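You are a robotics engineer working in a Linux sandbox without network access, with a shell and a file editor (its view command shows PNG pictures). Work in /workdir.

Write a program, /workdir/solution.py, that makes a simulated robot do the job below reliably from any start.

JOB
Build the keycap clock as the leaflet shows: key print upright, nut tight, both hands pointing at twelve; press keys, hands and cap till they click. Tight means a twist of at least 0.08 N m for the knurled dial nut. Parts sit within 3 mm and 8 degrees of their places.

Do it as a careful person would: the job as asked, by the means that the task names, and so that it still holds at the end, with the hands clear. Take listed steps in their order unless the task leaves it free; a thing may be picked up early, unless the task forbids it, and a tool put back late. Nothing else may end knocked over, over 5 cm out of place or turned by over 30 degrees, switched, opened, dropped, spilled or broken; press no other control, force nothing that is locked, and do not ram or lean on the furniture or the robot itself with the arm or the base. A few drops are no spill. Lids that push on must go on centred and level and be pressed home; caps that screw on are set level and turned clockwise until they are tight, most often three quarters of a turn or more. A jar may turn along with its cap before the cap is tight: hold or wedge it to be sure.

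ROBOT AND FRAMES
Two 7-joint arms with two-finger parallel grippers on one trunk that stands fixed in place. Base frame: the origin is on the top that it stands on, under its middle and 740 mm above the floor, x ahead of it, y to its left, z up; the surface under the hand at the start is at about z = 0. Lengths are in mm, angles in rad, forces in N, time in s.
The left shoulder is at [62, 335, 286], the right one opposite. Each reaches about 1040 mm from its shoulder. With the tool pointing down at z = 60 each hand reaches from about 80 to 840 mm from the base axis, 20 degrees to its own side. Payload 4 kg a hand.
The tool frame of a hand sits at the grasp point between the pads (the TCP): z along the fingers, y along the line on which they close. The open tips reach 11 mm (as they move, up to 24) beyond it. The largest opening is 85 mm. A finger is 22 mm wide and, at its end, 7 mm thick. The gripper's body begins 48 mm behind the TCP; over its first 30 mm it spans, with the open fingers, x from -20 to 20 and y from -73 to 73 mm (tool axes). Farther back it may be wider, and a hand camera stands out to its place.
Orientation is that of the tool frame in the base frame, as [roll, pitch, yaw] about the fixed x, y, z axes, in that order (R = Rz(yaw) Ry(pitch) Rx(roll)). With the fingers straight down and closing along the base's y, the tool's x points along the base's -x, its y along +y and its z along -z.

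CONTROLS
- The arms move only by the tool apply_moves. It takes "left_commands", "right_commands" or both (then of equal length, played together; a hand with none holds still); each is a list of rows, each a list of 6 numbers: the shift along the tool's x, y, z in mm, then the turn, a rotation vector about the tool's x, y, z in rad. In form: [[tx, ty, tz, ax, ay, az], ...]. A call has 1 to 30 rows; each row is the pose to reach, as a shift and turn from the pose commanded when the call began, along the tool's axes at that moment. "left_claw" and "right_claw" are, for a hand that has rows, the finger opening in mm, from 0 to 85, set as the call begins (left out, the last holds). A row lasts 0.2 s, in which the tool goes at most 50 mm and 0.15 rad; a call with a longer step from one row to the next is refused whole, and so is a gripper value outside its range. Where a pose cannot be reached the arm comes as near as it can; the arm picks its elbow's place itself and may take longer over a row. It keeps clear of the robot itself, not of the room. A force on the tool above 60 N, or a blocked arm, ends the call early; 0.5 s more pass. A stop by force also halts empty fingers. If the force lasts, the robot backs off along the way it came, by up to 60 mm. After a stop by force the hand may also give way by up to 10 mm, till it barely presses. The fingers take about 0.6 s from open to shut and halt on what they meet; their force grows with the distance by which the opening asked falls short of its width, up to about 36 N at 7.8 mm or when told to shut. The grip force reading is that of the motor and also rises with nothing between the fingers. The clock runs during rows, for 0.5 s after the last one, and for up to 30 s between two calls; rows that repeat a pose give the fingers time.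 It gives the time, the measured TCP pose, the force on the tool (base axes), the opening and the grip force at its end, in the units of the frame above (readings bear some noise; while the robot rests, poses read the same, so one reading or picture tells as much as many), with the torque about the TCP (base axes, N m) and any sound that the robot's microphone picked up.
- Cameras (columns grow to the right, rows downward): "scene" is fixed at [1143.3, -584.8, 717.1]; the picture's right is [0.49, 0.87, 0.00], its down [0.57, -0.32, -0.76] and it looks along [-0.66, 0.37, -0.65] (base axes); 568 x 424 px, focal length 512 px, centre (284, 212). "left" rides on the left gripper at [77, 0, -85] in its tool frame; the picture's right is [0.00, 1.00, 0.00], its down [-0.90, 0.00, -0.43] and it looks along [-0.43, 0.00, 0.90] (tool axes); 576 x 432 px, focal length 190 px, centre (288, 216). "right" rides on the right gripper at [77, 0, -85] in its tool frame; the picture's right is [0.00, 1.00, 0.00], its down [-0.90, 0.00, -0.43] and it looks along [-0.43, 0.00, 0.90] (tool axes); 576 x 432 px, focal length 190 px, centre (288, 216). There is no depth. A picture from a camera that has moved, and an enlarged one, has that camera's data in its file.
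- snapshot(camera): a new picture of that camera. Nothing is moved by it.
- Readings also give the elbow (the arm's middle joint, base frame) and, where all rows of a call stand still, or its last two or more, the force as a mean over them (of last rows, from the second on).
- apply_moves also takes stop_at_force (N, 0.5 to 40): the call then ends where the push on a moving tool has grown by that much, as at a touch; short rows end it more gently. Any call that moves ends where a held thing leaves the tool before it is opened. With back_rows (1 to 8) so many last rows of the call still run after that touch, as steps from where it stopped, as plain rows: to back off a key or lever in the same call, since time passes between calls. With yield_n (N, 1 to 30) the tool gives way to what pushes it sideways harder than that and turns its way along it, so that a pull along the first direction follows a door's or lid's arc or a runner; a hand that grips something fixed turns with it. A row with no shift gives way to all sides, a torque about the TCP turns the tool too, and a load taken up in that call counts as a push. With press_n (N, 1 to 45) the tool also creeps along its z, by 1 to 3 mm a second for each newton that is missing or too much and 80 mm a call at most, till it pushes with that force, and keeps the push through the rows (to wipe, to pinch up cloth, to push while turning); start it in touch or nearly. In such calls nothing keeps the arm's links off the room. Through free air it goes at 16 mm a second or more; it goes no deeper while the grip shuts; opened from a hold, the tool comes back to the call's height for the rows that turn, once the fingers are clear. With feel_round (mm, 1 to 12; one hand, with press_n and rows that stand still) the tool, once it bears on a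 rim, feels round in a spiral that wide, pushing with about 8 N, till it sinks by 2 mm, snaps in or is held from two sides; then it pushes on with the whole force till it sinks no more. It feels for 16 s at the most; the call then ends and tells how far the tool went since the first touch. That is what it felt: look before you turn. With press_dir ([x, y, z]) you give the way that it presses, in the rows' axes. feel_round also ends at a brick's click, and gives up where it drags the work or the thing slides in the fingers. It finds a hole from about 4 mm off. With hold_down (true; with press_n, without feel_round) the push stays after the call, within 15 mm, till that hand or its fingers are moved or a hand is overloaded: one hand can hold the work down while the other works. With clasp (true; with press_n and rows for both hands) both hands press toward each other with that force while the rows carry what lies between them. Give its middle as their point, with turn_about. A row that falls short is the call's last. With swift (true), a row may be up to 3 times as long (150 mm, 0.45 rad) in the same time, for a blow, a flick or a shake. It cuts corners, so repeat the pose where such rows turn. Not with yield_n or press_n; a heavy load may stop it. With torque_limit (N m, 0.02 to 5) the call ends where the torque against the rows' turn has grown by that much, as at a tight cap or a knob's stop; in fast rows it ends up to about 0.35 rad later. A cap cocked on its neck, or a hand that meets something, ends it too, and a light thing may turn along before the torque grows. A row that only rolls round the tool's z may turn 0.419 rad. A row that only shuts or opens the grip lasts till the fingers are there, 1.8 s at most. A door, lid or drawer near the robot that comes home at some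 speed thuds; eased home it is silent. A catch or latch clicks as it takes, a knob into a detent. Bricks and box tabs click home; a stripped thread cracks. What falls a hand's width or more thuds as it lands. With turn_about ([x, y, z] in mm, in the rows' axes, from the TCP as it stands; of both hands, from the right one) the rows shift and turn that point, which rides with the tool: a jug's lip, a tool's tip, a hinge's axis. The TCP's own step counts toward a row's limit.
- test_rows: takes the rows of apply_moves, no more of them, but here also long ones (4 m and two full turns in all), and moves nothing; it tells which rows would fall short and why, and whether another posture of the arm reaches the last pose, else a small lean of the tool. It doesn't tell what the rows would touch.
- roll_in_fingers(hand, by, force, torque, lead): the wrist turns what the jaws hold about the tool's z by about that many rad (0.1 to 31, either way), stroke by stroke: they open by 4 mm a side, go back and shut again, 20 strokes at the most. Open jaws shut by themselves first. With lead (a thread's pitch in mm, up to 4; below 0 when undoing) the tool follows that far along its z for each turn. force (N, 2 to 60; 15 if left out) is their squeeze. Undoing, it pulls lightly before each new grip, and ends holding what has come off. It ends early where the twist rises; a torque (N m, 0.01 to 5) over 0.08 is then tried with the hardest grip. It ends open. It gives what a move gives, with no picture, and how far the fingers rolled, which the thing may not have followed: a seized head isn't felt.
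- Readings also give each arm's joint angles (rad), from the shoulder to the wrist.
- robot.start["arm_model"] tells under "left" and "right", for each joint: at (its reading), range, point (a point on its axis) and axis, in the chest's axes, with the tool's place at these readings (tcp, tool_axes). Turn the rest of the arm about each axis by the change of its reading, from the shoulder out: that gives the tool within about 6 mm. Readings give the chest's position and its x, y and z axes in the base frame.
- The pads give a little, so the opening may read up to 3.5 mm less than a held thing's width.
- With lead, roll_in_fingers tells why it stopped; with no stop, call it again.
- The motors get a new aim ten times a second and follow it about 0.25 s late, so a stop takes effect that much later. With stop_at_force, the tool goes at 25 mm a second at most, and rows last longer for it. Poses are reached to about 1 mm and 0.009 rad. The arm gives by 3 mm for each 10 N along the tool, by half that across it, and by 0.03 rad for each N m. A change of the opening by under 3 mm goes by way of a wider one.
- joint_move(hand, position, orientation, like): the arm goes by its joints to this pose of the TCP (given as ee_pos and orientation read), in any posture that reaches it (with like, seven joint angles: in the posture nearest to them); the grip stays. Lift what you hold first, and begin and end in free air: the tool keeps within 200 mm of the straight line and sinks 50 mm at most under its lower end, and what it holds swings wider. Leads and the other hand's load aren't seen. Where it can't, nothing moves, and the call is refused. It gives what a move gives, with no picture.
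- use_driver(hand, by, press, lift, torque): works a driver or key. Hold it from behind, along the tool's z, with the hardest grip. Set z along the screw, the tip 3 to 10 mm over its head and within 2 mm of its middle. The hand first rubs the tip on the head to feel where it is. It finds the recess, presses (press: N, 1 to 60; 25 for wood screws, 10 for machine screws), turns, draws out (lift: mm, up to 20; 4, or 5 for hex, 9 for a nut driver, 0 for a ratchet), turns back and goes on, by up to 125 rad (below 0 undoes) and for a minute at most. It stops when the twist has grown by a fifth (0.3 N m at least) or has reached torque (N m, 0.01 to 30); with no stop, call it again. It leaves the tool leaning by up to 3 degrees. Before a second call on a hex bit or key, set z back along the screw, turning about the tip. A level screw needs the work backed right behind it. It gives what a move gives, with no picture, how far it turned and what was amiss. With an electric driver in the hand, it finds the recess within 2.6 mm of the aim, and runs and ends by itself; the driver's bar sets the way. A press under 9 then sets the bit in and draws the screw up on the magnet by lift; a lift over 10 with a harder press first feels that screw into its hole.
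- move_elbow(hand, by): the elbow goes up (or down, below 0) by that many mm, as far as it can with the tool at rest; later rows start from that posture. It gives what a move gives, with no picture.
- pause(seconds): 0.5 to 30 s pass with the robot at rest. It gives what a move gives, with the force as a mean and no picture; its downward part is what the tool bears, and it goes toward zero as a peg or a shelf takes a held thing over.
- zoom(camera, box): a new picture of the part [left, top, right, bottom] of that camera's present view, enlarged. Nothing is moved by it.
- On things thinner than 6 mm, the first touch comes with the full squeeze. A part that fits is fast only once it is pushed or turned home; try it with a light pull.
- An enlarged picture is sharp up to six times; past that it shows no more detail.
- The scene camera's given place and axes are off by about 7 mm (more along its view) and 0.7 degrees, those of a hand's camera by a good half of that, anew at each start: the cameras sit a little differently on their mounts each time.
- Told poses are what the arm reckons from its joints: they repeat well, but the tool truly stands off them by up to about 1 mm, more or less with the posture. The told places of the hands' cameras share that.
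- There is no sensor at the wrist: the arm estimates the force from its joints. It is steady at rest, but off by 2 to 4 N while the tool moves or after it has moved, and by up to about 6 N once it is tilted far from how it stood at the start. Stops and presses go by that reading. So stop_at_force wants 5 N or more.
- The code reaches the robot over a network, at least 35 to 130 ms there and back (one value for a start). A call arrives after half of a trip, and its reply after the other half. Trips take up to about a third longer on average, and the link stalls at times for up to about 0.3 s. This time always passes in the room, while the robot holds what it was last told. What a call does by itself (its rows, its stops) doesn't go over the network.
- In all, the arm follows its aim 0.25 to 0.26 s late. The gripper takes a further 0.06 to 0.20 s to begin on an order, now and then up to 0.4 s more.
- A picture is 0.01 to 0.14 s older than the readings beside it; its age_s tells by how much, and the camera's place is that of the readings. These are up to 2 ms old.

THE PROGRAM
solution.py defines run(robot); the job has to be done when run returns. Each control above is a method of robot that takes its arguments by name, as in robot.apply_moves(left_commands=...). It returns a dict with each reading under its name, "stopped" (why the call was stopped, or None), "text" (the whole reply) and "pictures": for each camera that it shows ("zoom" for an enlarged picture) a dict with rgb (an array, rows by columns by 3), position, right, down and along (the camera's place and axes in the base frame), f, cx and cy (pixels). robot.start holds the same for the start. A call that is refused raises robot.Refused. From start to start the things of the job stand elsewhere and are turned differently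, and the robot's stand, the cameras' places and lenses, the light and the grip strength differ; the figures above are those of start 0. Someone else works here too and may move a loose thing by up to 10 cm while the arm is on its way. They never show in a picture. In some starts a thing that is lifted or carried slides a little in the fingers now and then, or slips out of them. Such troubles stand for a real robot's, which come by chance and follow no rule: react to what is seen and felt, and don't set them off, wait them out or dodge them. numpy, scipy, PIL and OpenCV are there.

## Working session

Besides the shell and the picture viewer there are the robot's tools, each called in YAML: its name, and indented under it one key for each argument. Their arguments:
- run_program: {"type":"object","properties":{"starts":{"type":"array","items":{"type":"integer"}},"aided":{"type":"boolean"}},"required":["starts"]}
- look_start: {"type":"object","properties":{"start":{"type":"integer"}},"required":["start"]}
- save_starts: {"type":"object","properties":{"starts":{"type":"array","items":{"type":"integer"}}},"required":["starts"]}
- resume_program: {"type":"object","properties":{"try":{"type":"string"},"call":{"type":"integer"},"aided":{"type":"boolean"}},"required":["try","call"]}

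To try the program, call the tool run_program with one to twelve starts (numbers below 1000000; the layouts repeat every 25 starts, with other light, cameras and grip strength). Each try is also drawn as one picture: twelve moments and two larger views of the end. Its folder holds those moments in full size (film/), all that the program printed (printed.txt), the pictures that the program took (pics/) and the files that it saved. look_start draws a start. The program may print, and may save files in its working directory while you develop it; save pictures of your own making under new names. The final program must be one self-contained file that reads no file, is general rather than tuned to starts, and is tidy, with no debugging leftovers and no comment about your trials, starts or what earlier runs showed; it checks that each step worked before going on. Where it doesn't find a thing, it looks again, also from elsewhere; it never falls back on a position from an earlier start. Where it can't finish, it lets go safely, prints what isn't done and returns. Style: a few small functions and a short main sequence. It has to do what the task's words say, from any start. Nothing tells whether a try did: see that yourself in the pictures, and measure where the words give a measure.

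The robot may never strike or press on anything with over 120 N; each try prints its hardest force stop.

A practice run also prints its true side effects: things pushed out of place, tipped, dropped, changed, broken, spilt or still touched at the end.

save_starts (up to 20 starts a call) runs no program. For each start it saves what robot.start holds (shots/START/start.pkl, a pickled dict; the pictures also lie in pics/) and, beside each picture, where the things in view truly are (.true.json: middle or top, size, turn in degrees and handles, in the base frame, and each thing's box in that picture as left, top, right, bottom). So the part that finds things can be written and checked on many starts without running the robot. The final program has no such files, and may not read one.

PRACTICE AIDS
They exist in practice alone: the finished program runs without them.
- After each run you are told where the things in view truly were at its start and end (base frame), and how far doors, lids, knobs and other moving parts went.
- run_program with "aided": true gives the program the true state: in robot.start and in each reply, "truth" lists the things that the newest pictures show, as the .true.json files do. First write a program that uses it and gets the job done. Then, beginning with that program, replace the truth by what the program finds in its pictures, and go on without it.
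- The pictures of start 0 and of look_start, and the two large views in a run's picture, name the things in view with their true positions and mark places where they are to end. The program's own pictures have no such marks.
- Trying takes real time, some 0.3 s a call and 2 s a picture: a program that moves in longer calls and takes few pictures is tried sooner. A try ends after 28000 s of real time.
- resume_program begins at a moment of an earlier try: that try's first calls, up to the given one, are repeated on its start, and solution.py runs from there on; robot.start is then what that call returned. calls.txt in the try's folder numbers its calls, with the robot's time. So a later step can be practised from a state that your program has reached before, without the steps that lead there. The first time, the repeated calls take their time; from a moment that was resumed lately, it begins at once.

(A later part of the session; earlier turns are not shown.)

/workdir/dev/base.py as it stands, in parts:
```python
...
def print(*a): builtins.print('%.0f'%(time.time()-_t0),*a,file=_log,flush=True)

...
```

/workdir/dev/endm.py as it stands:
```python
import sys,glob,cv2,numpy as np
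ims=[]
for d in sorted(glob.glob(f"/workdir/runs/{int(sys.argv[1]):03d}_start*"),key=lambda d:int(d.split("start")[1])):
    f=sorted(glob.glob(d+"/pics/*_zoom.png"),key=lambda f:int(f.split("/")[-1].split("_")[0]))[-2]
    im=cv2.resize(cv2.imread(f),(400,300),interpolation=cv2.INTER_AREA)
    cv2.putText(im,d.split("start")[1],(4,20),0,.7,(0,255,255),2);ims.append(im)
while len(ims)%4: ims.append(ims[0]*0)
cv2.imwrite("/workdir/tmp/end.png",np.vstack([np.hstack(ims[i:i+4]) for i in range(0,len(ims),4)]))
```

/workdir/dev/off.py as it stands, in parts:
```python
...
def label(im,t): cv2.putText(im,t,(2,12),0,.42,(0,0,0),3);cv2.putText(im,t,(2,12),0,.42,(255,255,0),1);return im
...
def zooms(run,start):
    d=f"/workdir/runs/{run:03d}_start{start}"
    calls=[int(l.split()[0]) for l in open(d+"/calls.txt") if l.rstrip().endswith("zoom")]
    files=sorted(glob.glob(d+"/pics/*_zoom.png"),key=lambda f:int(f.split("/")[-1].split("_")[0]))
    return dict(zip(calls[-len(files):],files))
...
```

run_program:
  starts: [200,301,402,503,604,705,806,907,1008,1109,1210,212]

```text
start 200: the program ran to its end; ended at 1058 s after 737 calls; force stops 0; side effects: none; picture: runs/026_start200/film.png
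truly, at the start (base frame, mm): round clock dial middle [526.0, -135.0, 38.0], turned 2.0 degrees; function keycap middle [707.0, -159.0, 16.0], turned -38.0 degrees; function keycap middle [322.0, -296.0, 16.0], turned 172.0 degrees; function keycap middle [823.0, -278.0, 16.0], turned 52.0 degrees; function keycap middle [164.0, -198.0, 16.0], turned -52.0 degrees; function keycap middle [371.0, -262.0, 16.0], turned -13.0 degrees; function keycap middle [770.0, -181.0, 16.0], turned 133.0 degrees; function keycap middle [324.0, -149.0, 16.0], turned 19.0 degrees; function keycap middle [831.0, -201.0, 16.0], turned -88.0 degrees; function keycap middle [674.0, -299.0, 16.0], turned -9.0 degrees; function keycap middle [402.0, -215.0, 16.0], turned 54.0 degrees; function keycap middle [750.0, -246.0, 16.0], turned 4.0 degrees; function keycap middle [160.0, -257.0, 16.0], turned -153.0 degrees; knurled dial nut middle [367.0, -46.0, 14.0], turned 125.0 degrees; hour hand middle [294.0, -68.0, 13.0], turned 24.0 degrees; minute hand middle [678.0, -52.0, 13.0], turned 178.0 degrees
truly, at the end (base frame, mm): round clock dial middle [531.0, -132.0, 38.0], turned -2.0 degrees; function keycap middle [573.0, -74.0, 40.0], turned -3.0 degrees; function keycap middle [601.0, -104.0, 40.0], turned -3.0 degrees; function keycap middle [610.0, -144.0, 40.0], turned -2.0 degrees; function keycap middle [598.0, -184.0, 40.0], turned -2.0 degrees; function keycap middle [568.0, -212.0, 40.0], turned -2.0 degrees; function keycap middle [528.0, -221.0, 40.0], turned -1.0 degrees; function keycap middle [488.0, -209.0, 40.0], turned -2.0 degrees; function keycap middle [460.0, -179.0, 40.0], turned -2.0 degrees; function keycap middle [451.0, -139.0, 40.0], turned -2.0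 degrees; function keycap middle [463.0, -99.0, 40.0], turned -2.0 degrees; function keycap middle [493.0, -71.0, 40.0], turned -2.0 degrees; function keycap middle [533.0, -61.0, 40.0], turned -3.0 degrees; knurled dial nut middle [530.0, -141.0, 38.0], turned 97.0 degrees; hour hand middle [531.0, -123.0, 48.0], turned -2.0 degrees; minute hand middle [532.0, -112.0, 57.0], turned -2.0 degrees

start 301: the program ran to its end; ended at 1016 s after 682 calls; force stops 0; side effects: none; picture: runs/026_start301/film.png
truly, at the start (base frame, mm): round clock dial middle [496.0, -179.0, 38.0], turned -1.0 degrees; function keycap middle [682.0, -216.0, 16.0], turned 59.0 degrees; function keycap middle [315.0, -270.0, 16.0], turned 122.0 degrees; function keycap middle [842.0, -278.0, 16.0], turned -69.0 degrees; function keycap middle [250.0, -168.0, 16.0], turned 131.0 degrees; function keycap middle [369.0, -315.0, 16.0], turned -75.0 degrees; function keycap middle [732.0, -136.0, 16.0], turned 145.0 degrees; function keycap middle [322.0, -169.0, 16.0], turned -100.0 degrees; function keycap middle [770.0, -119.0, 16.0], turned -58.0 degrees; function keycap middle [691.0, -313.0, 16.0], turned 153.0 degrees; function keycap middle [360.0, -190.0, 16.0], turned -9.0 degrees; function keycap middle [723.0, -243.0, 16.0], turned -179.0 degrees; function keycap middle [278.0, -267.0, 16.0], turned -143.0 degrees; knurled dial nut middle [350.0, -100.0, 14.0], turned 0.0 degrees; hour hand middle [187.0, -106.0, 13.0], turned 121.0 degrees; minute hand middle [708.0, -66.0, 13.0], turned 160.0 degrees
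truly, at the end (base frame, mm): round clock dial middle [503.0, -177.0, 38.0], turned -9.0 degrees; function keycap middle [552.0, -125.0, 40.0], turned -9.0 degrees; function keycap middle [576.0, -158.0, 40.0], turned -10.0 degrees; function keycap middle [580.0, -200.0, 40.0], turned -10.0 degrees; function keycap middle [563.0, -237.0, 40.0], turned -10.0 degrees; function keycap middle [529.0, -261.0, 40.0], turned -9.0 degrees; function keycap middle [488.0, -266.0, 40.0], turned -10.0 degrees; function keycap middle [451.0, -248.0, 40.0], turned -9.0 degrees; function keycap middle [426.0, -215.0, 40.0], turned -10.0 degrees; function keycap middle [422.0, -174.0, 40.0], turned -9.0 degrees; function keycap middle [439.0, -136.0, 40.0], turned -9.0 degrees; function keycap middle [473.0, -112.0, 40.0], turned -9.0 degrees; function keycap middle [514.0, -108.0, 40.0], turned -9.0 degrees; knurled dial nut middle [501.0, -187.0, 38.0], turned -15.0 degrees; hour hand middle [504.0, -168.0, 48.0], turned -9.0 degrees; minute hand middle [506.0, -158.0, 57.0], turned -9.0 degrees

start 402: the program ran to its end; ended at 993 s after 702 calls; force stops 0; side effects: none; picture: runs/026_start402/film.png
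truly, at the start (base frame, mm): round clock dial middle [520.0, -140.0, 38.0], turned 0.0 degrees; function keycap middle [709.0, -131.0, 16.0], turned -176.0 degrees; function keycap middle [299.0, -276.0, 16.0], turned -6.0 degrees; function keycap middle [767.0, -239.0, 16.0], turned 112.0 degrees; function keycap middle [209.0, -178.0, 16.0], turned -72.0 degrees; function keycap middle [364.0, -314.0, 16.0], turned -36.0 degrees; function keycap middle [750.0, -128.0, 16.0], turned 179.0 degrees; function keycap middle [272.0, -194.0, 16.0], turned -5.0 degrees; function keycap middle [818.0, -167.0, 16.0], turned -84.0 degrees; function keycap middle [677.0, -288.0, 16.0], turned 151.0 degrees; function keycap middle [358.0, -134.0, 16.0], turned 77.0 degrees; function keycap middle [730.0, -235.0, 16.0], turned -54.0 degrees; function keycap middle [261.0, -362.0, 7.0], turned -140.0 degrees; knurled dial nut middle [321.0, -53.0, 14.0], turned -25.0 degrees; hour hand middle [263.0, -61.0, 13.0], turned -64.0 degrees; minute hand middle [732.0, -52.0, 13.0], turned -32.0 degrees
truly, at the end (base frame, mm): round clock dial middle [523.0, -131.0, 38.0], turned -11.0 degrees; function keycap middle [574.0, -81.0, 40.0], turned -12.0 degrees; function keycap middle [597.0, -115.0, 40.0], turned -12.0 degrees; function keycap middle [600.0, -157.0, 40.0], turned -11.0 degrees; function keycap middle [581.0, -194.0, 40.0], turned -11.0 degrees; function keycap middle [547.0, -217.0, 40.0], turned -11.0 degrees; function keycap middle [506.0, -219.0, 40.0], turned -11.0 degrees; function keycap middle [468.0, -201.0, 40.0], turned -11.0 degrees; function keycap middle [445.0, -167.0, 40.0], turned -11.0 degrees; function keycap middle [443.0, -125.0, 40.0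], turned -11.0 degrees; function keycap middle [461.0, -88.0, 40.0], turned -11.0 degrees; function keycap middle [495.0, -65.0, 40.0], turned -12.0 degrees; function keycap middle [537.0, -62.0, 40.0], turned -11.0 degrees; knurled dial nut middle [521.0, -141.0, 38.0], turned -57.0 degrees; hour hand middle [525.0, -123.0, 48.0], turned -11.0 degrees; minute hand middle [527.0, -112.0, 57.0], turned -11.0 degrees

start 503: the program ran to its end; ended at 1167 s after 791 calls; force stops 0; side effects: none; picture: runs/026_start503/film.png
truly, at the start (base frame, mm): round clock dial middle [530.0, -141.0, 38.0], turned 2.0 degrees; function keycap middle [703.0, -195.0, 16.0], turned 33.0 degrees; function keycap middle [298.0, -326.0, 16.0], turned -70.0 degrees; function keycap middle [824.0, -329.0, 10.0], turned -88.0 degrees; function keycap middle [203.0, -234.0, 16.0], turned 3.0 degrees; function keycap middle [368.0, -356.0, 8.0], turned -152.0 degrees; function keycap middle [772.0, -213.0, 16.0], turned 144.0 degrees; function keycap middle [257.0, -198.0, 16.0], turned 118.0 degrees; function keycap middle [875.0, -195.0, 16.0], turned -150.0 degrees; function keycap middle [759.0, -352.0, 7.0], turned -47.0 degrees; function keycap middle [393.0, -177.0, 16.0], turned 142.0 degrees; function keycap middle [755.0, -251.0, 16.0], turned 4.0 degrees; function keycap middle [227.0, -268.0, 16.0], turned -8.0 degrees; knurled dial nut middle [389.0, -96.0, 14.0], turned 156.0 degrees; hour hand middle [292.0, -66.0, 13.0], turned 121.0 degrees; minute hand middle [747.0, -81.0, 13.0], turned -28.0 degrees
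truly, at the end (base frame, mm): round clock dial middle [532.0, -146.0, 38.0], turned -5.0 degrees; function keycap middle [577.0, -90.0, 40.0], turned -5.0 degrees; function keycap middle [604.0, -122.0, 40.0], turned -5.0 degrees; function keycap middle [610.0, -163.0, 40.0], turned -5.0 degrees; function keycap middle [596.0, -202.0, 40.0], turned -5.0 degrees; function keycap middle [564.0, -228.0, 40.0], turned -5.0 degrees; function keycap middle [523.0, -235.0, 40.0], turned -5.0 degrees; function keycap middle [484.0, -220.0, 40.0], turned -5.0 degrees; function keycap middle [458.0, -188.0, 40.0], turned -5.0 degrees; function keycap middle [451.0, -148.0, 40.0], turned -5.0 degrees; function keycap middle [466.0, -109.0, 40.0], turned -5.0 degrees; function keycap middle [497.0, -82.0, 40.0], turned -5.0 degrees; function keycap middle [538.0, -76.0, 40.0], turned -5.0 degrees; knurled dial nut middle [531.0, -155.0, 38.0], turned 138.0 degrees; hour hand middle [533.0, -137.0, 48.0], turned -5.0 degrees; minute hand middle [533.0, -126.0, 57.0], turned -5.0 degrees

start 604: the program ran to its end; ended at 1072 s after 712 calls; force stops 0; side effects: none; picture: runs/026_start604/film.png
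truly, at the start (base frame, mm): round clock dial middle [530.0, -139.0, 38.0], turned -1.0 degrees; function keycap middle [659.0, -220.0, 16.0], turned -133.0 degrees; function keycap middle [285.0, -234.0, 16.0], turned -36.0 degrees; function keycap middle [891.0, -250.0, 16.0], turned 59.0 degrees; function keycap middle [251.0, -151.0, 16.0], turned -75.0 degrees; function keycap middle [404.0, -236.0, 16.0], turned -88.0 degrees; function keycap middle [731.0, -153.0, 16.0], turned -29.0 degrees; function keycap middle [325.0, -125.0, 16.0], turned -14.0 degrees; function keycap middle [768.0, -145.0, 16.0], turned -40.0 degrees; function keycap middle [702.0, -327.0, 16.0], turned 14.0 degrees; function keycap middle [370.0, -214.0, 16.0], turned 159.0 degrees; function keycap middle [747.0, -313.0, 16.0], turned -178.0 degrees; function keycap middle [254.0, -273.0, 16.0], turned -72.0 degrees; knurled dial nut middle [387.0, -61.0, 14.0], turned -114.0 degrees; hour hand middle [264.0, -45.0, 13.0], turned -109.0 degrees; minute hand middle [696.0, -58.0, 13.0], turned -94.0 degrees
truly, at the end (base frame, mm): round clock dial middle [535.0, -135.0, 38.0], turned -10.0 degrees; function keycap middle [584.0, -84.0, 40.0], turned -10.0 degrees; function keycap middle [608.0, -118.0, 40.0], turned -9.0 degrees; function keycap middle [612.0, -159.0, 40.0], turned -10.0 degrees; function keycap middle [594.0, -196.0, 40.0], turned -10.0 degrees; function keycap middle [560.0, -220.0, 40.0], turned -10.0 degrees; function keycap middle [519.0, -224.0, 40.0], turned -10.0 degrees; function keycap middle [482.0, -206.0, 40.0], turned -10.0 degrees; function keycap middle [458.0, -172.0, 40.0], turned -10.0 degrees; function keycap middle [454.0, -131.0,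 40.0], turned -9.0 degrees; function keycap middle [472.0, -93.0, 40.0], turned -9.0 degrees; function keycap middle [506.0, -70.0, 40.0], turned -10.0 degrees; function keycap middle [547.0, -66.0, 40.0], turned -10.0 degrees; knurled dial nut middle [533.0, -145.0, 38.0], turned -146.0 degrees; hour hand middle [536.0, -127.0, 48.0], turned -10.0 degrees; minute hand middle [538.0, -116.0, 57.0], turned -10.0 degrees

start 705: the program ran to its end; ended at 1013 s after 712 calls; force stops 0; side effects: none; picture: runs/026_start705/film.png
truly, at the start (base frame, mm): round clock dial middle [520.0, -140.0, 38.0], turned 0.0 degrees; function keycap middle [658.0, -191.0, 16.0], turned -57.0 degrees; function keycap middle [282.0, -326.0, 16.0], turned -7.0 degrees; function keycap middle [836.0, -312.0, 16.0], turned -122.0 degrees; function keycap middle [237.0, -232.0, 16.0], turned 114.0 degrees; function keycap middle [309.0, -260.0, 16.0], turned -104.0 degrees; function keycap middle [727.0, -161.0, 16.0], turned -135.0 degrees; function keycap middle [274.0, -221.0, 16.0], turned 0.0 degrees; function keycap middle [836.0, -222.0, 16.0], turned -21.0 degrees; function keycap middle [680.0, -260.0, 16.0], turned -10.0 degrees; function keycap middle [331.0, -162.0, 16.0], turned 106.0 degrees; function keycap middle [751.0, -253.0, 16.0], turned -110.0 degrees; function keycap middle [200.0, -266.0, 16.0], turned 94.0 degrees; knurled dial nut middle [300.0, -97.0, 14.0], turned 156.0 degrees; hour hand middle [223.0, -71.0, 13.0], turned -96.0 degrees; minute hand middle [701.0, -37.0, 13.0], turned 31.0 degrees
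truly, at the end (base frame, mm): round clock dial middle [522.0, -145.0, 38.0], turned -7.0 degrees; function keycap middle [569.0, -91.0, 40.0], turned -8.0 degrees; function keycap middle [594.0, -124.0, 40.0], turned -8.0 degrees; function keycap middle [600.0, -165.0, 40.0], turned -7.0 degrees; function keycap middle [584.0, -203.0, 40.0], turned -7.0 degrees; function keycap middle [552.0, -228.0, 40.0], turned -7.0 degrees; function keycap middle [511.0, -234.0, 40.0], turned -7.0 degrees; function keycap middle [472.0, -218.0, 40.0], turned -7.0 degrees; function keycap middle [447.0, -186.0, 40.0], turned -8.0 degrees; function keycap middle [441.0, -145.0, 40.0], turned -8.0 degrees; function keycap middle [457.0, -106.0, 40.0], turned -7.0 degrees; function keycap middle [489.0, -81.0, 40.0], turned -7.0 degrees; function keycap middle [530.0, -75.0, 40.0], turned -7.0 degrees; knurled dial nut middle [521.0, -155.0, 38.0], turned 125.0 degrees; hour hand middle [523.0, -136.0, 48.0], turned -7.0 degrees; minute hand middle [524.0, -126.0, 57.0], turned -7.0 degrees

start 806: the program ran to its end; ended at 1023 s after 701 calls; force stops 0; side effects: none; picture: runs/026_start806/film.png
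truly, at the start (base frame, mm): round clock dial middle [527.0, -131.0, 38.0], turned -174.0 degrees; function keycap middle [664.0, -194.0, 16.0], turned 5.0 degrees; function keycap middle [276.0, -229.0, 16.0], turned -85.0 degrees; function keycap middle [807.0, -227.0, 16.0], turned 83.0 degrees; function keycap middle [248.0, -169.0, 16.0], turned 14.0 degrees; function keycap middle [357.0, -247.0, 16.0], turned -22.0 degrees; function keycap middle [760.0, -209.0, 16.0], turned 126.0 degrees; function keycap middle [318.0, -190.0, 16.0], turned -108.0 degrees; function keycap middle [799.0, -184.0, 16.0], turned 27.0 degrees; function keycap middle [668.0, -344.0, 7.0], turned 91.0 degrees; function keycap middle [368.0, -170.0, 16.0], turned -10.0 degrees; function keycap middle [757.0, -324.0, 12.0], turned -39.0 degrees; function keycap middle [224.0, -341.0, 7.0], turned -90.0 degrees; knurled dial nut middle [370.0, -121.0, 14.0], turned -175.0 degrees; hour hand middle [279.0, -71.0, 13.0], turned -1.0 degrees; minute hand middle [711.0, -142.0, 13.0], turned -75.0 degrees
truly, at the end (base frame, mm): round clock dial middle [524.0, -127.0, 38.0], turned 173.0 degrees; function keycap middle [478.0, -181.0, 40.0], turned 173.0 degrees; function keycap middle [452.0, -149.0, 40.0], turned 173.0 degrees; function keycap middle [446.0, -108.0, 40.0], turned 172.0 degrees; function keycap middle [461.0, -69.0, 40.0], turned 174.0 degrees; function keycap middle [494.0, -44.0, 40.0], turned 173.0 degrees; function keycap middle [535.0, -38.0, 40.0], turned 173.0 degrees; function keycap middle [573.0, -53.0, 40.0], turned 173.0 degrees; function keycap middle [599.0, -85.0, 40.0], turned 173.0 degrees; function keycap middle [605.0, -126.0, 40.0], turned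 172.0 degrees; function keycap middle [590.0, -165.0, 40.0], turned 173.0 degrees; function keycap middle [557.0, -190.0, 40.0], turned 173.0 degrees; function keycap middle [516.0, -196.0, 40.0], turned 173.0 degrees; knurled dial nut middle [525.0, -117.0, 38.0], turned 157.0 degrees; hour hand middle [523.0, -135.0, 48.0], turned 173.0 degrees; minute hand middle [522.0, -146.0, 57.0], turned 173.0 degrees

start 907: the program ran to its end; ended at 972 s after 673 calls; force stops 0; side effects: none; picture: runs/026_start907/film.png
truly, at the start (base frame, mm): round clock dial middle [520.0, -140.0, 38.0], turned 0.0 degrees; function keycap middle [724.0, -224.0, 16.0], turned 140.0 degrees; function keycap middle [318.0, -280.0, 16.0], turned 20.0 degrees; function keycap middle [785.0, -351.0, 7.0], turned -19.0 degrees; function keycap middle [201.0, -169.0, 16.0], turned -150.0 degrees; function keycap middle [399.0, -324.0, 16.0], turned -65.0 degrees; function keycap middle [740.0, -169.0, 16.0], turned 76.0 degrees; function keycap middle [273.0, -157.0, 16.0], turned -120.0 degrees; function keycap middle [847.0, -169.0, 16.0], turned 93.0 degrees; function keycap middle [667.0, -300.0, 16.0], turned 70.0 degrees; function keycap middle [360.0, -190.0, 16.0], turned -9.0 degrees; function keycap middle [744.0, -290.0, 16.0], turned 131.0 degrees; function keycap middle [210.0, -299.0, 16.0], turned -63.0 degrees; knurled dial nut middle [367.0, -65.0, 14.0], turned -114.0 degrees; hour hand middle [272.0, -100.0, 13.0], turned 83.0 degrees; minute hand middle [700.0, -86.0, 13.0], turned 0.0 degrees
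truly, at the end (base frame, mm): round clock dial middle [527.0, -144.0, 38.0], turned -10.0 degrees; function keycap middle [576.0, -92.0, 40.0], turned -10.0 degrees; function keycap middle [600.0, -126.0, 40.0], turned -9.0 degrees; function keycap middle [604.0, -167.0, 40.0], turned -10.0 degrees; function keycap middle [587.0, -205.0, 40.0], turned -9.0 degrees; function keycap middle [553.0, -229.0, 40.0], turned -9.0 degrees; function keycap middle [512.0, -233.0, 40.0], turned -10.0 degrees; function keycap middle [474.0, -216.0, 40.0], turned -10.0 degrees; function keycap middle [450.0, -182.0, 40.0], turned -10.0 degrees; function keycap middle [446.0, -141.0, 40.0], turned -9.0 degrees; function keycap middle [463.0, -103.0, 40.0], turned -9.0 degrees; function keycap middle [497.0, -79.0, 40.0], turned -9.0 degrees; function keycap middle [538.0, -75.0, 40.0], turned -9.0 degrees; knurled dial nut middle [525.0, -154.0, 38.0], turned -146.0 degrees; hour hand middle [528.0, -136.0, 48.0], turned -10.0 degrees; minute hand middle [530.0, -125.0, 57.0], turned -9.0 degrees

start 1008: the program ran to its end; ended at 1116 s after 743 calls; force stops 0; side effects: none; picture: runs/026_start1008/film.png
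truly, at the start (base frame, mm): round clock dial middle [520.0, -140.0, 38.0], turned 0.0 degrees; function keycap middle [703.0, -216.0, 16.0], turned -129.0 degrees; function keycap middle [290.0, -319.0, 16.0], turned 8.0 degrees; function keycap middle [826.0, -287.0, 16.0], turned 37.0 degrees; function keycap middle [233.0, -247.0, 16.0], turned 151.0 degrees; function keycap middle [327.0, -307.0, 16.0], turned 165.0 degrees; function keycap middle [740.0, -190.0, 16.0], turned 8.0 degrees; function keycap middle [270.0, -231.0, 16.0], turned -54.0 degrees; function keycap middle [856.0, -231.0, 16.0], turned -77.0 degrees; function keycap middle [679.0, -350.0, 8.0], turned 116.0 degrees; function keycap middle [384.0, -210.0, 16.0], turned -71.0 degrees; function keycap middle [750.0, -268.0, 16.0], turned 146.0 degrees; function keycap middle [222.0, -329.0, 16.0], turned -129.0 degrees; knurled dial nut middle [352.0, -135.0, 14.0], turned -58.0 degrees; hour hand middle [244.0, -117.0, 13.0], turned -100.0 degrees; minute hand middle [750.0, -129.0, 13.0], turned -8.0 degrees
truly, at the end (base frame, mm): round clock dial middle [524.0, -139.0, 38.0], turned -12.0 degrees; function keycap middle [576.0, -89.0, 40.0], turned -12.0 degrees; function keycap middle [598.0, -124.0, 40.0], turned -12.0 degrees; function keycap middle [601.0, -165.0, 40.0], turned -12.0 degrees; function keycap middle [582.0, -202.0, 40.0], turned -12.0 degrees; function keycap middle [547.0, -225.0, 40.0], turned -12.0 degrees; function keycap middle [506.0, -227.0, 40.0], turned -12.0 degrees; function keycap middle [469.0, -208.0, 40.0], turned -12.0 degrees; function keycap middle [446.0, -173.0, 40.0], turned -12.0 degrees; function keycap middle [444.0, -132.0, 40.0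], turned -12.0 degrees; function keycap middle [463.0, -95.0, 40.0], turned -12.0 degrees; function keycap middle [498.0, -73.0, 40.0], turned -12.0 degrees; function keycap middle [539.0, -71.0, 40.0], turned -12.0 degrees; knurled dial nut middle [522.0, -149.0, 38.0], turned -78.0 degrees; hour hand middle [526.0, -131.0, 48.0], turned -12.0 degrees; minute hand middle [528.0, -120.0, 57.0], turned -12.0 degrees

start 1109: the program ran to its end; ended at 1029 s after 739 calls; force stops 0; side effects: none; picture: runs/026_start1109/film.png
truly, at the start (base frame, mm): round clock dial middle [519.0, -150.0, 38.0], turned 0.0 degrees; function keycap middle [744.0, -135.0, 16.0], turned -120.0 degrees; function keycap middle [297.0, -331.0, 16.0], turned 34.0 degrees; function keycap middle [829.0, -277.0, 16.0], turned 24.0 degrees; function keycap middle [224.0, -228.0, 16.0], turned -155.0 degrees; function keycap middle [317.0, -243.0, 16.0], turned -85.0 degrees; function keycap middle [762.0, -178.0, 16.0], turned -43.0 degrees; function keycap middle [275.0, -228.0, 16.0], turned -32.0 degrees; function keycap middle [785.0, -138.0, 16.0], turned -71.0 degrees; function keycap middle [701.0, -314.0, 16.0], turned 15.0 degrees; function keycap middle [355.0, -155.0, 16.0], turned 19.0 degrees; function keycap middle [768.0, -256.0, 16.0], turned -41.0 degrees; function keycap middle [219.0, -299.0, 16.0], turned -4.0 degrees; knurled dial nut middle [373.0, -75.0, 14.0], turned 61.0 degrees; hour hand middle [235.0, -81.0, 13.0], turned 39.0 degrees; minute hand middle [694.0, -130.0, 13.0], turned 176.0 degrees
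truly, at the end (base frame, mm): round clock dial middle [524.0, -147.0, 38.0], turned -1.0 degrees; function keycap middle [565.0, -87.0, 40.0], turned 0.0 degrees; function keycap middle [594.0, -117.0, 40.0], turned 0.0 degrees; function keycap middle [604.0, -157.0, 40.0], turned 0.0 degrees; function keycap middle [593.0, -197.0, 40.0], turned -1.0 degrees; function keycap middle [563.0, -226.0, 40.0], turned 0.0 degrees; function keycap middle [523.0, -236.0, 40.0], turned 0.0 degrees; function keycap middle [483.0, -225.0, 40.0], turned 0.0 degrees; function keycap middle [454.0, -196.0, 40.0], turned -1.0 degrees; function keycap middle [444.0, -156.0, 40.0], turned 0.0 degrees; function keycap middle [455.0, -116.0, 40.0], turned 0.0 degrees; function keycap middle [485.0, -87.0, 40.0], turned 0.0 degrees; function keycap middle [525.0, -76.0, 40.0], turned 0.0 degrees; knurled dial nut middle [524.0, -156.0, 38.0], turned 44.0 degrees; hour hand middle [524.0, -138.0, 48.0], turned -1.0 degrees; minute hand middle [524.0, -127.0, 57.0], turned -1.0 degrees

start 1210: the program ran to its end; ended at 1023 s after 703 calls; force stops 0; side effects: none; picture: runs/026_start1210/film.png
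truly, at the start (base frame, mm): round clock dial middle [531.0, -134.0, 38.0], turned -87.0 degrees; function keycap middle [702.0, -211.0, 16.0], turned 52.0 degrees; function keycap middle [310.0, -306.0, 16.0], turned -100.0 degrees; function keycap middle [840.0, -294.0, 16.0], turned -152.0 degrees; function keycap middle [191.0, -162.0, 16.0], turned 154.0 degrees; function keycap middle [351.0, -329.0, 16.0], turned 147.0 degrees; function keycap middle [760.0, -207.0, 16.0], turned -177.0 degrees; function keycap middle [319.0, -147.0, 16.0], turned -138.0 degrees; function keycap middle [844.0, -147.0, 16.0], turned -114.0 degrees; function keycap middle [659.0, -290.0, 16.0], turned 89.0 degrees; function keycap middle [377.0, -223.0, 16.0], turned 132.0 degrees; function keycap middle [751.0, -254.0, 16.0], turned 6.0 degrees; function keycap middle [222.0, -308.0, 16.0], turned -117.0 degrees; knurled dial nut middle [389.0, -117.0, 14.0], turned -64.0 degrees; hour hand middle [210.0, -103.0, 13.0], turned -76.0 degrees; minute hand middle [756.0, -89.0, 13.0], turned -74.0 degrees
truly, at the end (base frame, mm): round clock dial middle [536.0, -135.0, 38.0], turned -96.0 degrees; function keycap middle [591.0, -181.0, 40.0], turned -95.0 degrees; function keycap middle [559.0, -207.0, 40.0], turned -95.0 degrees; function keycap middle [519.0, -214.0, 40.0], turned -96.0 degrees; function keycap middle [480.0, -199.0, 40.0], turned -95.0 degrees; function keycap middle [453.0, -167.0, 40.0], turned -95.0 degrees; function keycap middle [447.0, -126.0, 40.0], turned -96.0 degrees; function keycap middle [461.0, -88.0, 40.0], turned -95.0 degrees; function keycap middle [493.0, -61.0, 40.0], turned -95.0 degrees; function keycap middle [534.0, -54.0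, 40.0], turned -96.0 degrees; function keycap middle [573.0, -69.0, 40.0], turned -95.0 degrees; function keycap middle [599.0, -101.0, 40.0], turned -96.0 degrees; function keycap middle [606.0, -142.0, 40.0], turned -96.0 degrees; knurled dial nut middle [526.0, -134.0, 38.0], turned -78.0 degrees; hour hand middle [545.0, -136.0, 48.0], turned -95.0 degrees; minute hand middle [555.0, -137.0, 57.0], turned -95.0 degrees

start 212: the program ran to its end; ended at 999 s after 702 calls; force stops 0; side effects: none; picture: runs/026_start212/film.png
truly, at the start (base frame, mm): round clock dial middle [520.0, -140.0, 38.0], turned 0.0 degrees; function keycap middle [649.0, -181.0, 16.0], turned -103.0 degrees; function keycap middle [284.0, -272.0, 16.0], turned -1.0 degrees; function keycap middle [863.0, -239.0, 16.0], turned 17.0 degrees; function keycap middle [200.0, -135.0, 16.0], turned -44.0 degrees; function keycap middle [323.0, -345.0, 8.0], turned 75.0 degrees; function keycap middle [740.0, -190.0, 16.0], turned 8.0 degrees; function keycap middle [297.0, -166.0, 16.0], turned 65.0 degrees; function keycap middle [865.0, -154.0, 16.0], turned 62.0 degrees; function keycap middle [727.0, -362.0, 7.0], turned -58.0 degrees; function keycap middle [340.0, -168.0, 16.0], turned 119.0 degrees; function keycap middle [758.0, -227.0, 16.0], turned 77.0 degrees; function keycap middle [200.0, -273.0, 16.0], turned -132.0 degrees; knurled dial nut middle [326.0, -64.0, 14.0], turned -44.0 degrees; hour hand middle [251.0, -59.0, 13.0], turned 53.0 degrees; minute hand middle [700.0, -86.0, 13.0], turned 0.0 degrees
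truly, at the end (base frame, mm): round clock dial middle [528.0, -148.0, 38.0], turned -6.0 degrees; function keycap middle [574.0, -93.0, 40.0], turned -6.0 degrees; function keycap middle [600.0, -125.0, 40.0], turned -6.0 degrees; function keycap middle [607.0, -166.0, 40.0], turned -7.0 degrees; function keycap middle [592.0, -204.0, 40.0], turned -7.0 degrees; function keycap middle [559.0, -230.0, 40.0], turned -5.0 degrees; function keycap middle [518.0, -237.0, 40.0], turned -6.0 degrees; function keycap middle [480.0, -222.0, 40.0], turned -6.0 degrees; function keycap middle [454.0, -189.0, 40.0], turned -6.0 degrees; function keycap middle [448.0, -149.0, 40.0], turned -6.0 degrees; function keycap middle [462.0, -110.0, 40.0], turned -6.0 degrees; function keycap middle [495.0, -84.0, 40.0], turned -6.0 degrees; function keycap middle [536.0, -78.0, 40.0], turned -6.0 degrees; knurled dial nut middle [527.0, -157.0, 38.0], turned -74.0 degrees; hour hand middle [529.0, -139.0, 48.0], turned -6.0 degrees; minute hand middle [530.0, -128.0, 57.0], turned -6.0 degrees
```

```bash
cd /workdir && python dev/endm.py 26; for d in runs/026_*; do echo $d $(grep -c joint_move $d/calls.txt) "printed: $(cat $d/printed.txt | wc -c)"; done; ls runs/026_start200 | head -20; head -5 runs/026_start200/calls.txt
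```

```text
runs/026_start1008 17 printed: 0
runs/026_start1109 18 printed: 0
runs/026_start1210 17 printed: 0
runs/026_start200 19 printed: 0
runs/026_start212 17 printed: 0
runs/026_start301 18 printed: 0
runs/026_start402 17 printed: 0
runs/026_start503 17 printed: 0
runs/026_start604 18 printed: 0
runs/026_start705 17 printed: 0
runs/026_start806 17 printed: 0
runs/026_start907 17 printed: 0
calls.txt
film
film.png
pics
printed.txt
solution.py
1 3.4 s apply_moves
2 6.5 s joint_move
3 6.5 s zoom
4 9.2 s apply_moves
5 9.3 s zoom
```

View /workdir/tmp/end.png

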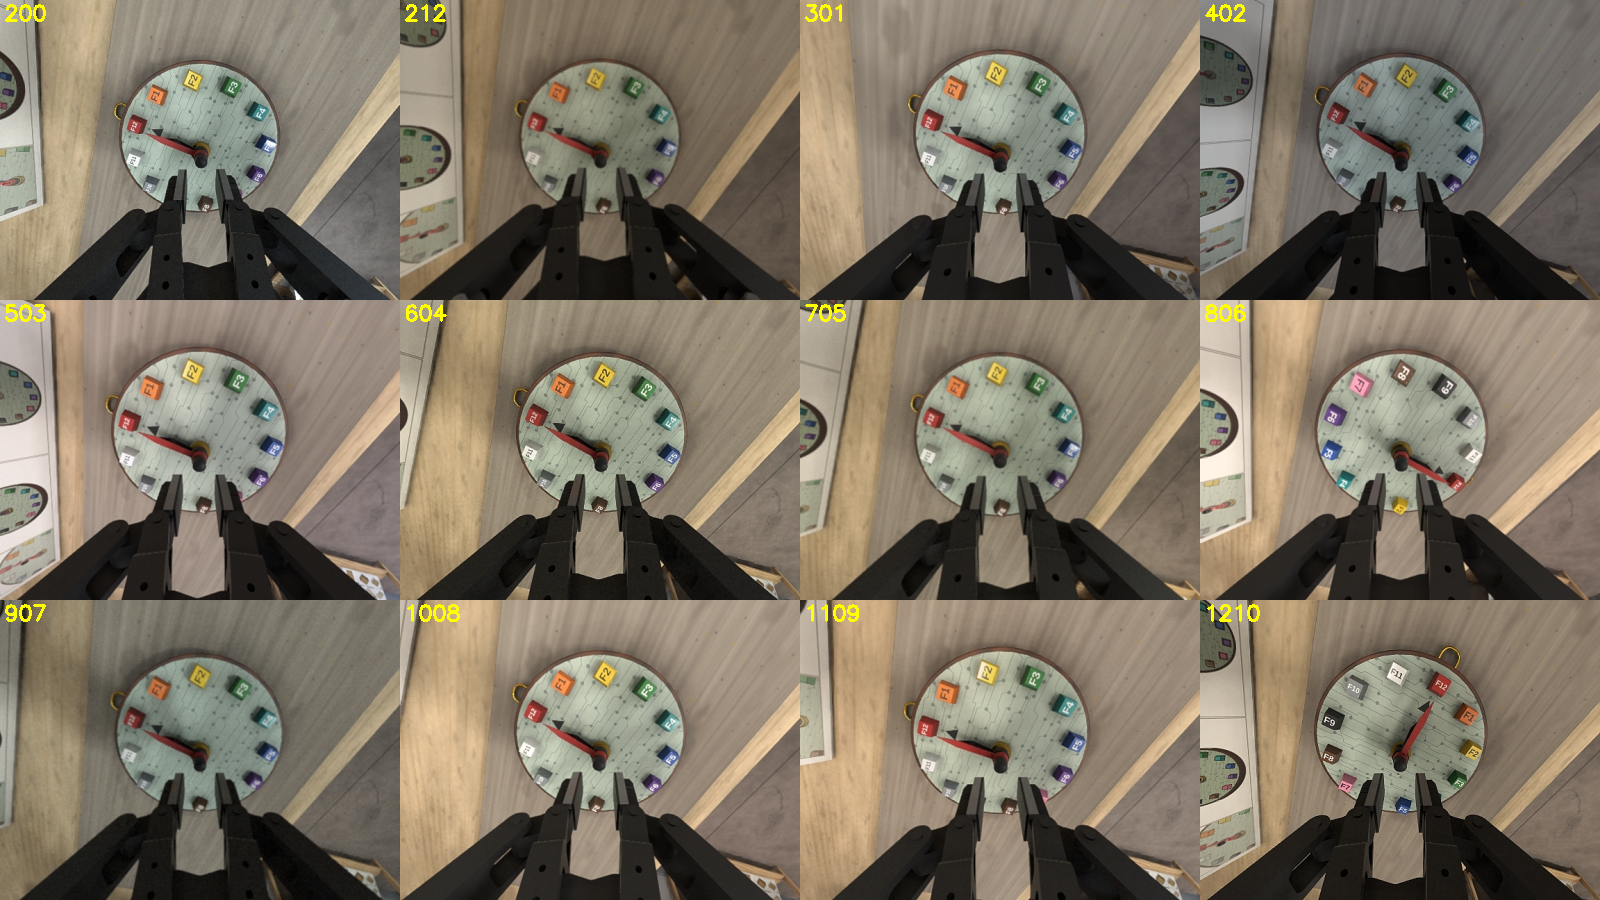

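View /workdir/runs/026_start1109/film.png

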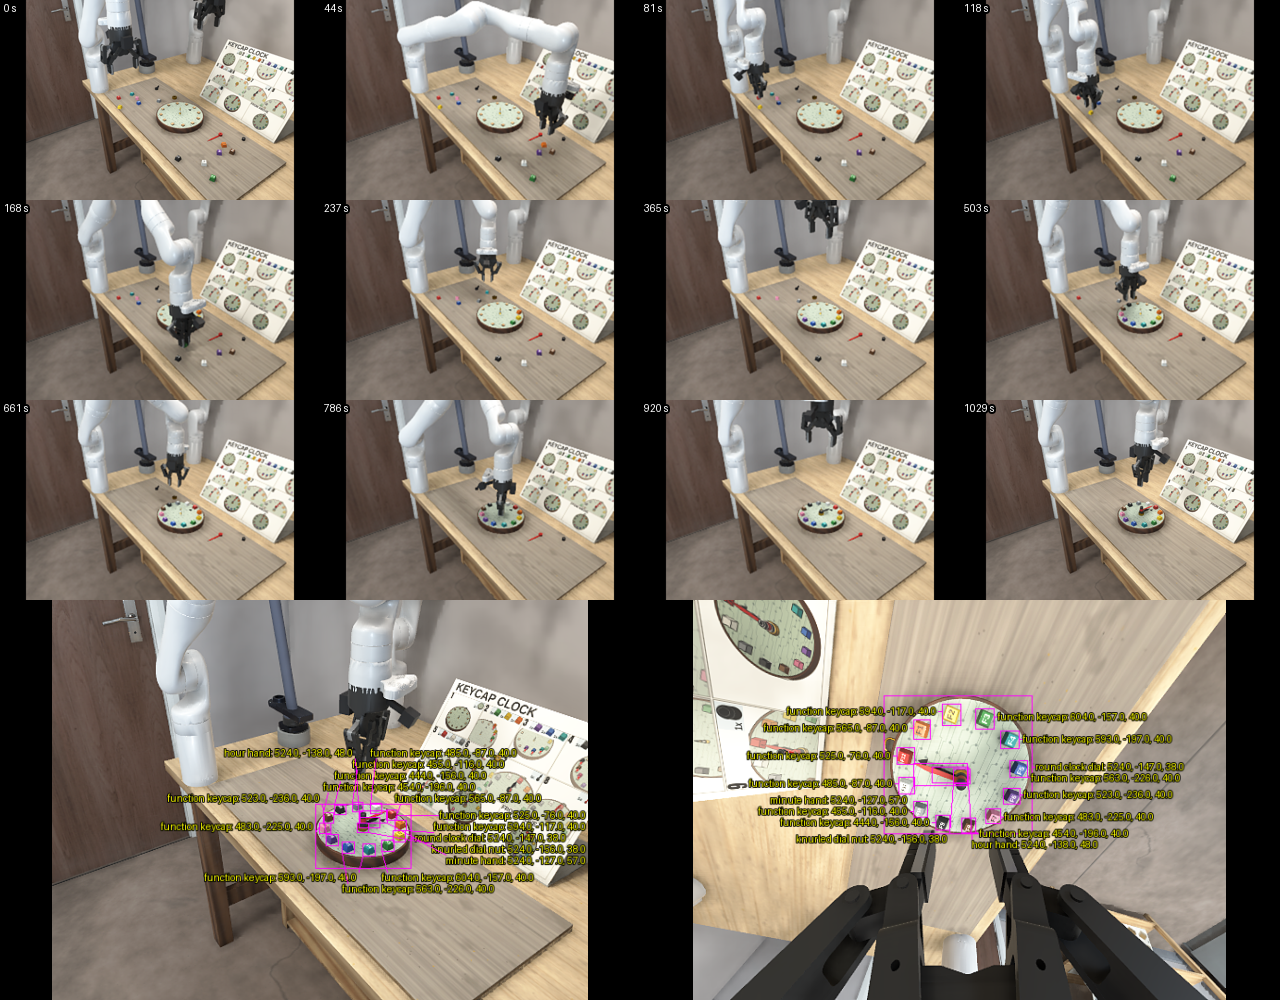

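```bash
cd /workdir && cat > dev/seg.py <<'E'
import sys
for st in sys.argv[2:]:
    L=[l.split() for l in open(f"/workdir/runs/{int(sys.argv[1]):03d}_start{st}/calls.txt")]
    seg=[]
    for l in L:
        if l[3]=="joint_move": seg.append([int(l[0]),""])
        elif seg: seg[-1][1]+={"zoom":"z","apply_moves":"."}.get(l[3],"?")
    print(st)
    for n,s in seg: print("  ",n,s)
E
python dev/seg.py 26 200 301 604 1109
```

```text
200
   2 z.z.z.z.z.z...
   17 zzz..z..z..z....zz........zz..
   48 zzz.z..z.z......zz........zz...
   80 zzz.z..z..z..........z..z.z......zz........zz...
   129 zzz..z..z..z.........z..z.z......zz........zz...
   178 zzz.z..z.z.....zz.........zz...
   210 zzz.z..z...z......zz........zz...
   244 zzz..z..z.z.....zz........zz...
   276 zzz.z..z..z.........z..z.z........
   311 zzz.z..z..z..........z..z..z.....zz........zz..
   359 zzz.z..z.z.....zz.......zz..
   388 zzz.z..z..z.....zz........zz..
   419 zzz.z..z..z.....zz........zz..
   450 zzz.z..z..z.........z..z.z......zz........zz..
   497 zzz..z..z.z....zz.......zz...
   527 zzz.z..z..z.....zz.......zz.....z......z......z......z......z......z......z.z.z.z.z.z.z.z.z.z.z.z.z.z.z..zz...
   638 zzz..z..z.z.....zz..zz......zz...
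   672 zzz..z..z.z......zz..zz......zz..
   706 zzz..z..z.z.....zz........zz...
301
   2 z.z.z.z.z.z...
   17 zzz..z..z.z....zz.........zz..
   48 zzz..z..z.z.....zz........zz..
   79 zzz..z..z..z.........z..z.z....zz........zz...
   126 zzz..z..z.z.....zz........zz..
   157 zzz.z..z.z.....zz.........zz...
   189 zzz..z..z..z......zz.........zz...
   224 zzz..z..z.z.....zz.........zz...
   257 zzz..z..z..z.....zz........zz...
   290 zzz..z..z.z......zz.........zz..
   323 zzz..z..z..z.....zz........zz..
   355 zzz..z..z.z......zz........zz..
   387 zzz..z..z..z.........z..z.z......zz.........zz..
   436 zzz.z..z.z........
   455 zzz..z..z..z.....zz.......zz.....z......z......z......z......z......z......z.z.z.z.z.z.z.z.z.z.z.z.z.z.z.z..zz...
   569 zzz.z..z.z.....zz..zz......zz..
   601 zzz..z..z..z......zz..zz.....zz..
   635 zzz..z..z..z.........z..z.z....zz.........zz...
604
   2 z.z.z.z.z.z...
   17 zzz.z..z..z.....zz..........zz..
   50 zzz..z..z..z.....zz.........zz..
   83 zzz.z..z..z.........z..z..z......zz.........zz...
   133 zzz..z..z.z.....zz.........zz...
   166 zzz.z..z.z.....zz.........zz...
   198 zzz..z..z.z.....zz.........zz...
   231 zzz..z..z.z.....zz..........zz...
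   265 zzz..z..z.z.........
   286 zzz.z..z..z.........z..z..z.....zz.........zz..
   334 zzz.z..z.z.....zz..........zz..
   366 zzz..z..z.z......zz..........zz..
   400 zzz.z..z.z......zz..........zz..
   433 zzz.z..z..z..........z..z..z.....zz.........zz...
   483 zzz..z..z.z.....zz......zz.....z......z......z......z......z......z......z.z.z.z.z.z.z.z.z.z.z.z.z.z.z.z..zz..
   594 zzz..z..z..z.....zz..zz.....zz...
   628 zzz..z..z.z.....zz..zz.....zz...
   661 zzz..z..z..z...........z..z..z.....zz.........zz...
1109
   2 z.z.z.z.z.z..
   16 zzz..z..z.z.....zz........zz..
   47 zzz.z..z.z.........
   67 zzz.z..z..z.....zz.........zz..
   99 zzz..z..z..z..........z..z.z....zz........zz...
   147 zzz..z..z..z.........z..z..z......zz........zz...
   197 zzz..z..z.z.....zz.........zz...
   230 zzz..z..z.z.....zz........zz...
   262 zzz..z..z.z.........z..z..z.....zz........zz...
   310 zzz..z..z.z.....zz........zz...
   342 zzz.z..z.z.....zz.......zz...
   372 zzz..z..z.z.....zz........zz..
   403 zzz..z..z..z.....zz.........zz..
   436 zzz..z..z..z........z..z.z.....zz........zz..
   482 zzz..z..z.z.....zz.......zz.....z......z......z......z......z......z......z.z.z.z.z.z.z.z.z.z.z.z.z.z.z.z.....z.z.z.z.z.z.z.z.z.z.z.z.z..zz..
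   624 zzz..z..z.z....zz..zz......zz...
   657 zzz..z..z.z......zz..zz......zz..
   691 zzz..z..z..z..........z..z.z....zz.........zz...
```

```bash
cd /workdir && cat > dev/t18.py <<'E'
exec(open("/workdir/dev/off.py").read())
rows=[]
for st,calls in [(200,[298,300,302,316,319]),(200,[509,515,524,532,535]),(301,[444,446,456,461,464]),(604,[274,276,287,291,294]),(1109,[55,57,68,72,75])]:
    Z=zooms(26,st);ks=np.array(list(Z));row=[]
    for c in calls:
        c=ks[abs(ks-c).argmin()]
        row.append(label(cv2.resize(cv2.imread(Z[c]),(280,210),interpolation=cv2.INTER_AREA),f"{st}:{c}"))
    rows.append(np.hstack(row))
cv2.imwrite("tmp/a.png",np.vstack(rows))
E
python dev/t18.py
```

```text
(no output)
```

View /workdir/tmp/a.png

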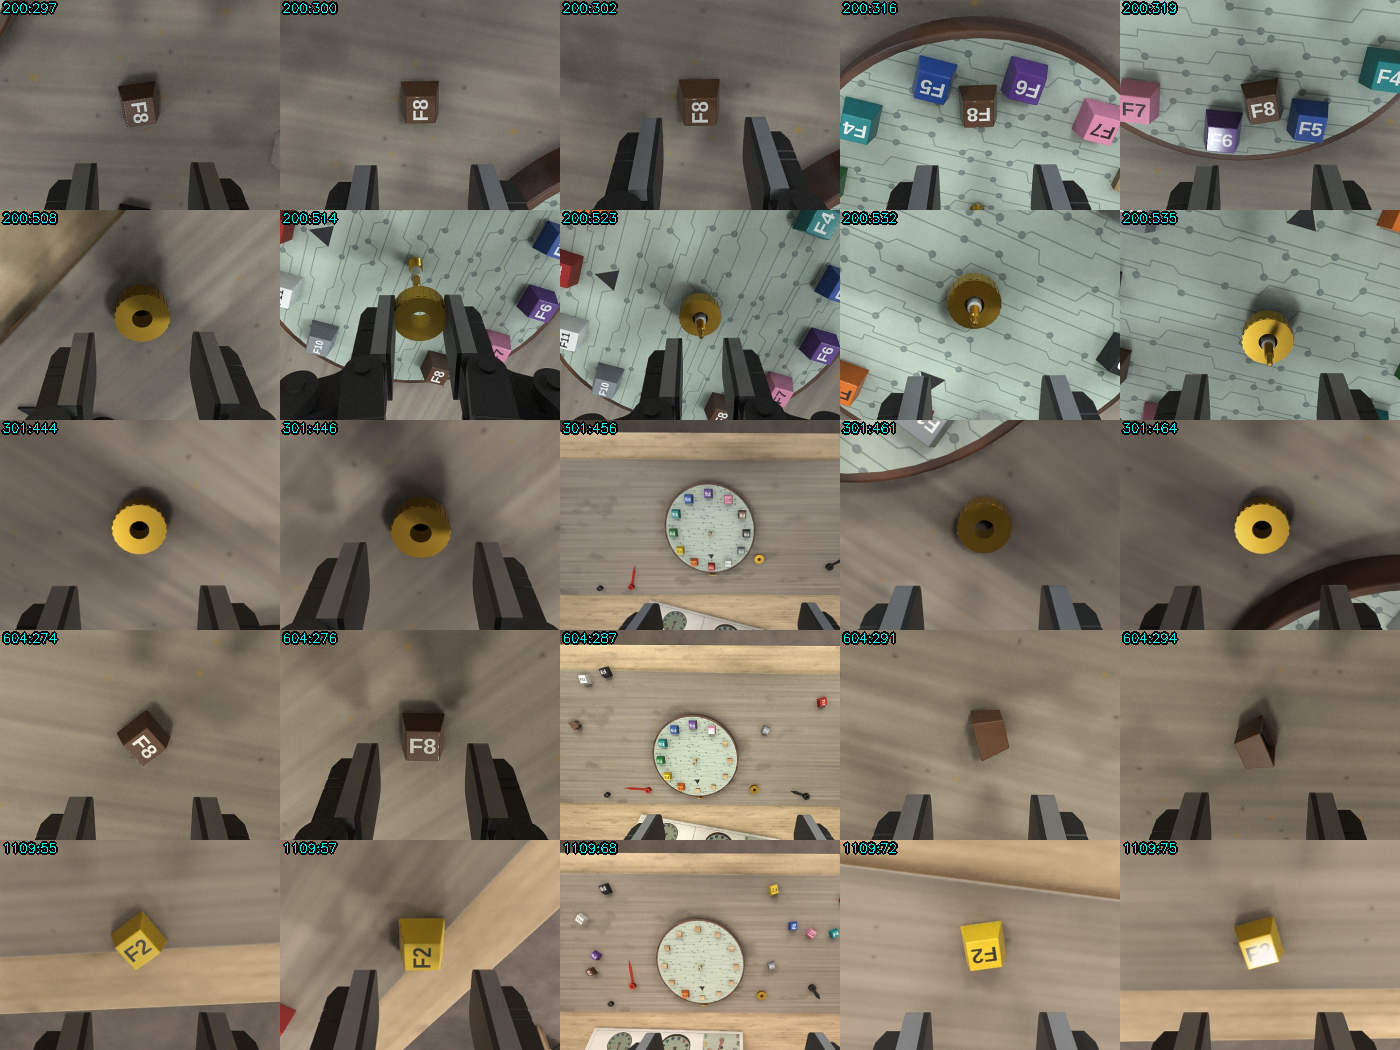

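```bash
cd /workdir && sed -n '585,624p' runs/026_start1109/calls.txt | awk '{printf "%s:%s ",$1,substr($4,1,1)}'; cat > dev/x.py <<'E'


def run(robot):
    def state(reply):
        return {t["name"]: [v for k, v in t.items() if "turn" in k] for t in reply.get("truth", []) if "dial" in t["name"]}
    print(robot.start["right_width"], robot.start["right_joint angles"])
    r = robot.snapshot(camera="right")
    try:
        print(state(r))
    except Exception:
        print(str(r.get("truth"))[:400])
        state = lambda reply: [str(t)[:160] for t in reply["truth"] if "dial" in str(t)]
    twists = []
    for i in range(16):
        r = robot.apply_moves(right_commands=[[0, 0, 0, 0, 0, 0.25]] * 2, press_n=3)
        twists.append(r["right_moment"][2])
    print(np.round(twists, 2), np.mean(twists), np.std(twists) / 4, state(robot.snapshot(camera="right")))
    robot.apply_moves(right_commands=[[0] * 6], right_claw=36)
    robot.apply_moves(right_commands=[[0, 0, -1, 0, 0, -0.14 * i] for i in range(1, 22)])
    free = [robot.apply_moves(right_commands=[[0, 0, 0, 0, 0, 0.25]] * 2)["right_moment"][2] for i in range(14)]
    print("open", np.round(free, 2), np.mean(free), np.std(free) / 14 ** .5)
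E
./build dev/x.py
```

```text
585:z 586:a 587:z 588:a 589:a 590:a 591:a 592:a 593:z 594:a 595:z 596:a 597:z 598:a 599:z 600:a 601:z 602:a 603:z 604:a 605:z 606:a 607:z 608:a 609:z 610:a 611:z 612:a 613:z 614:a 615:z 616:a 617:z 618:a 619:a 620:z 621:z 622:a 623:a 624:j undefined set() 1146 lines
```

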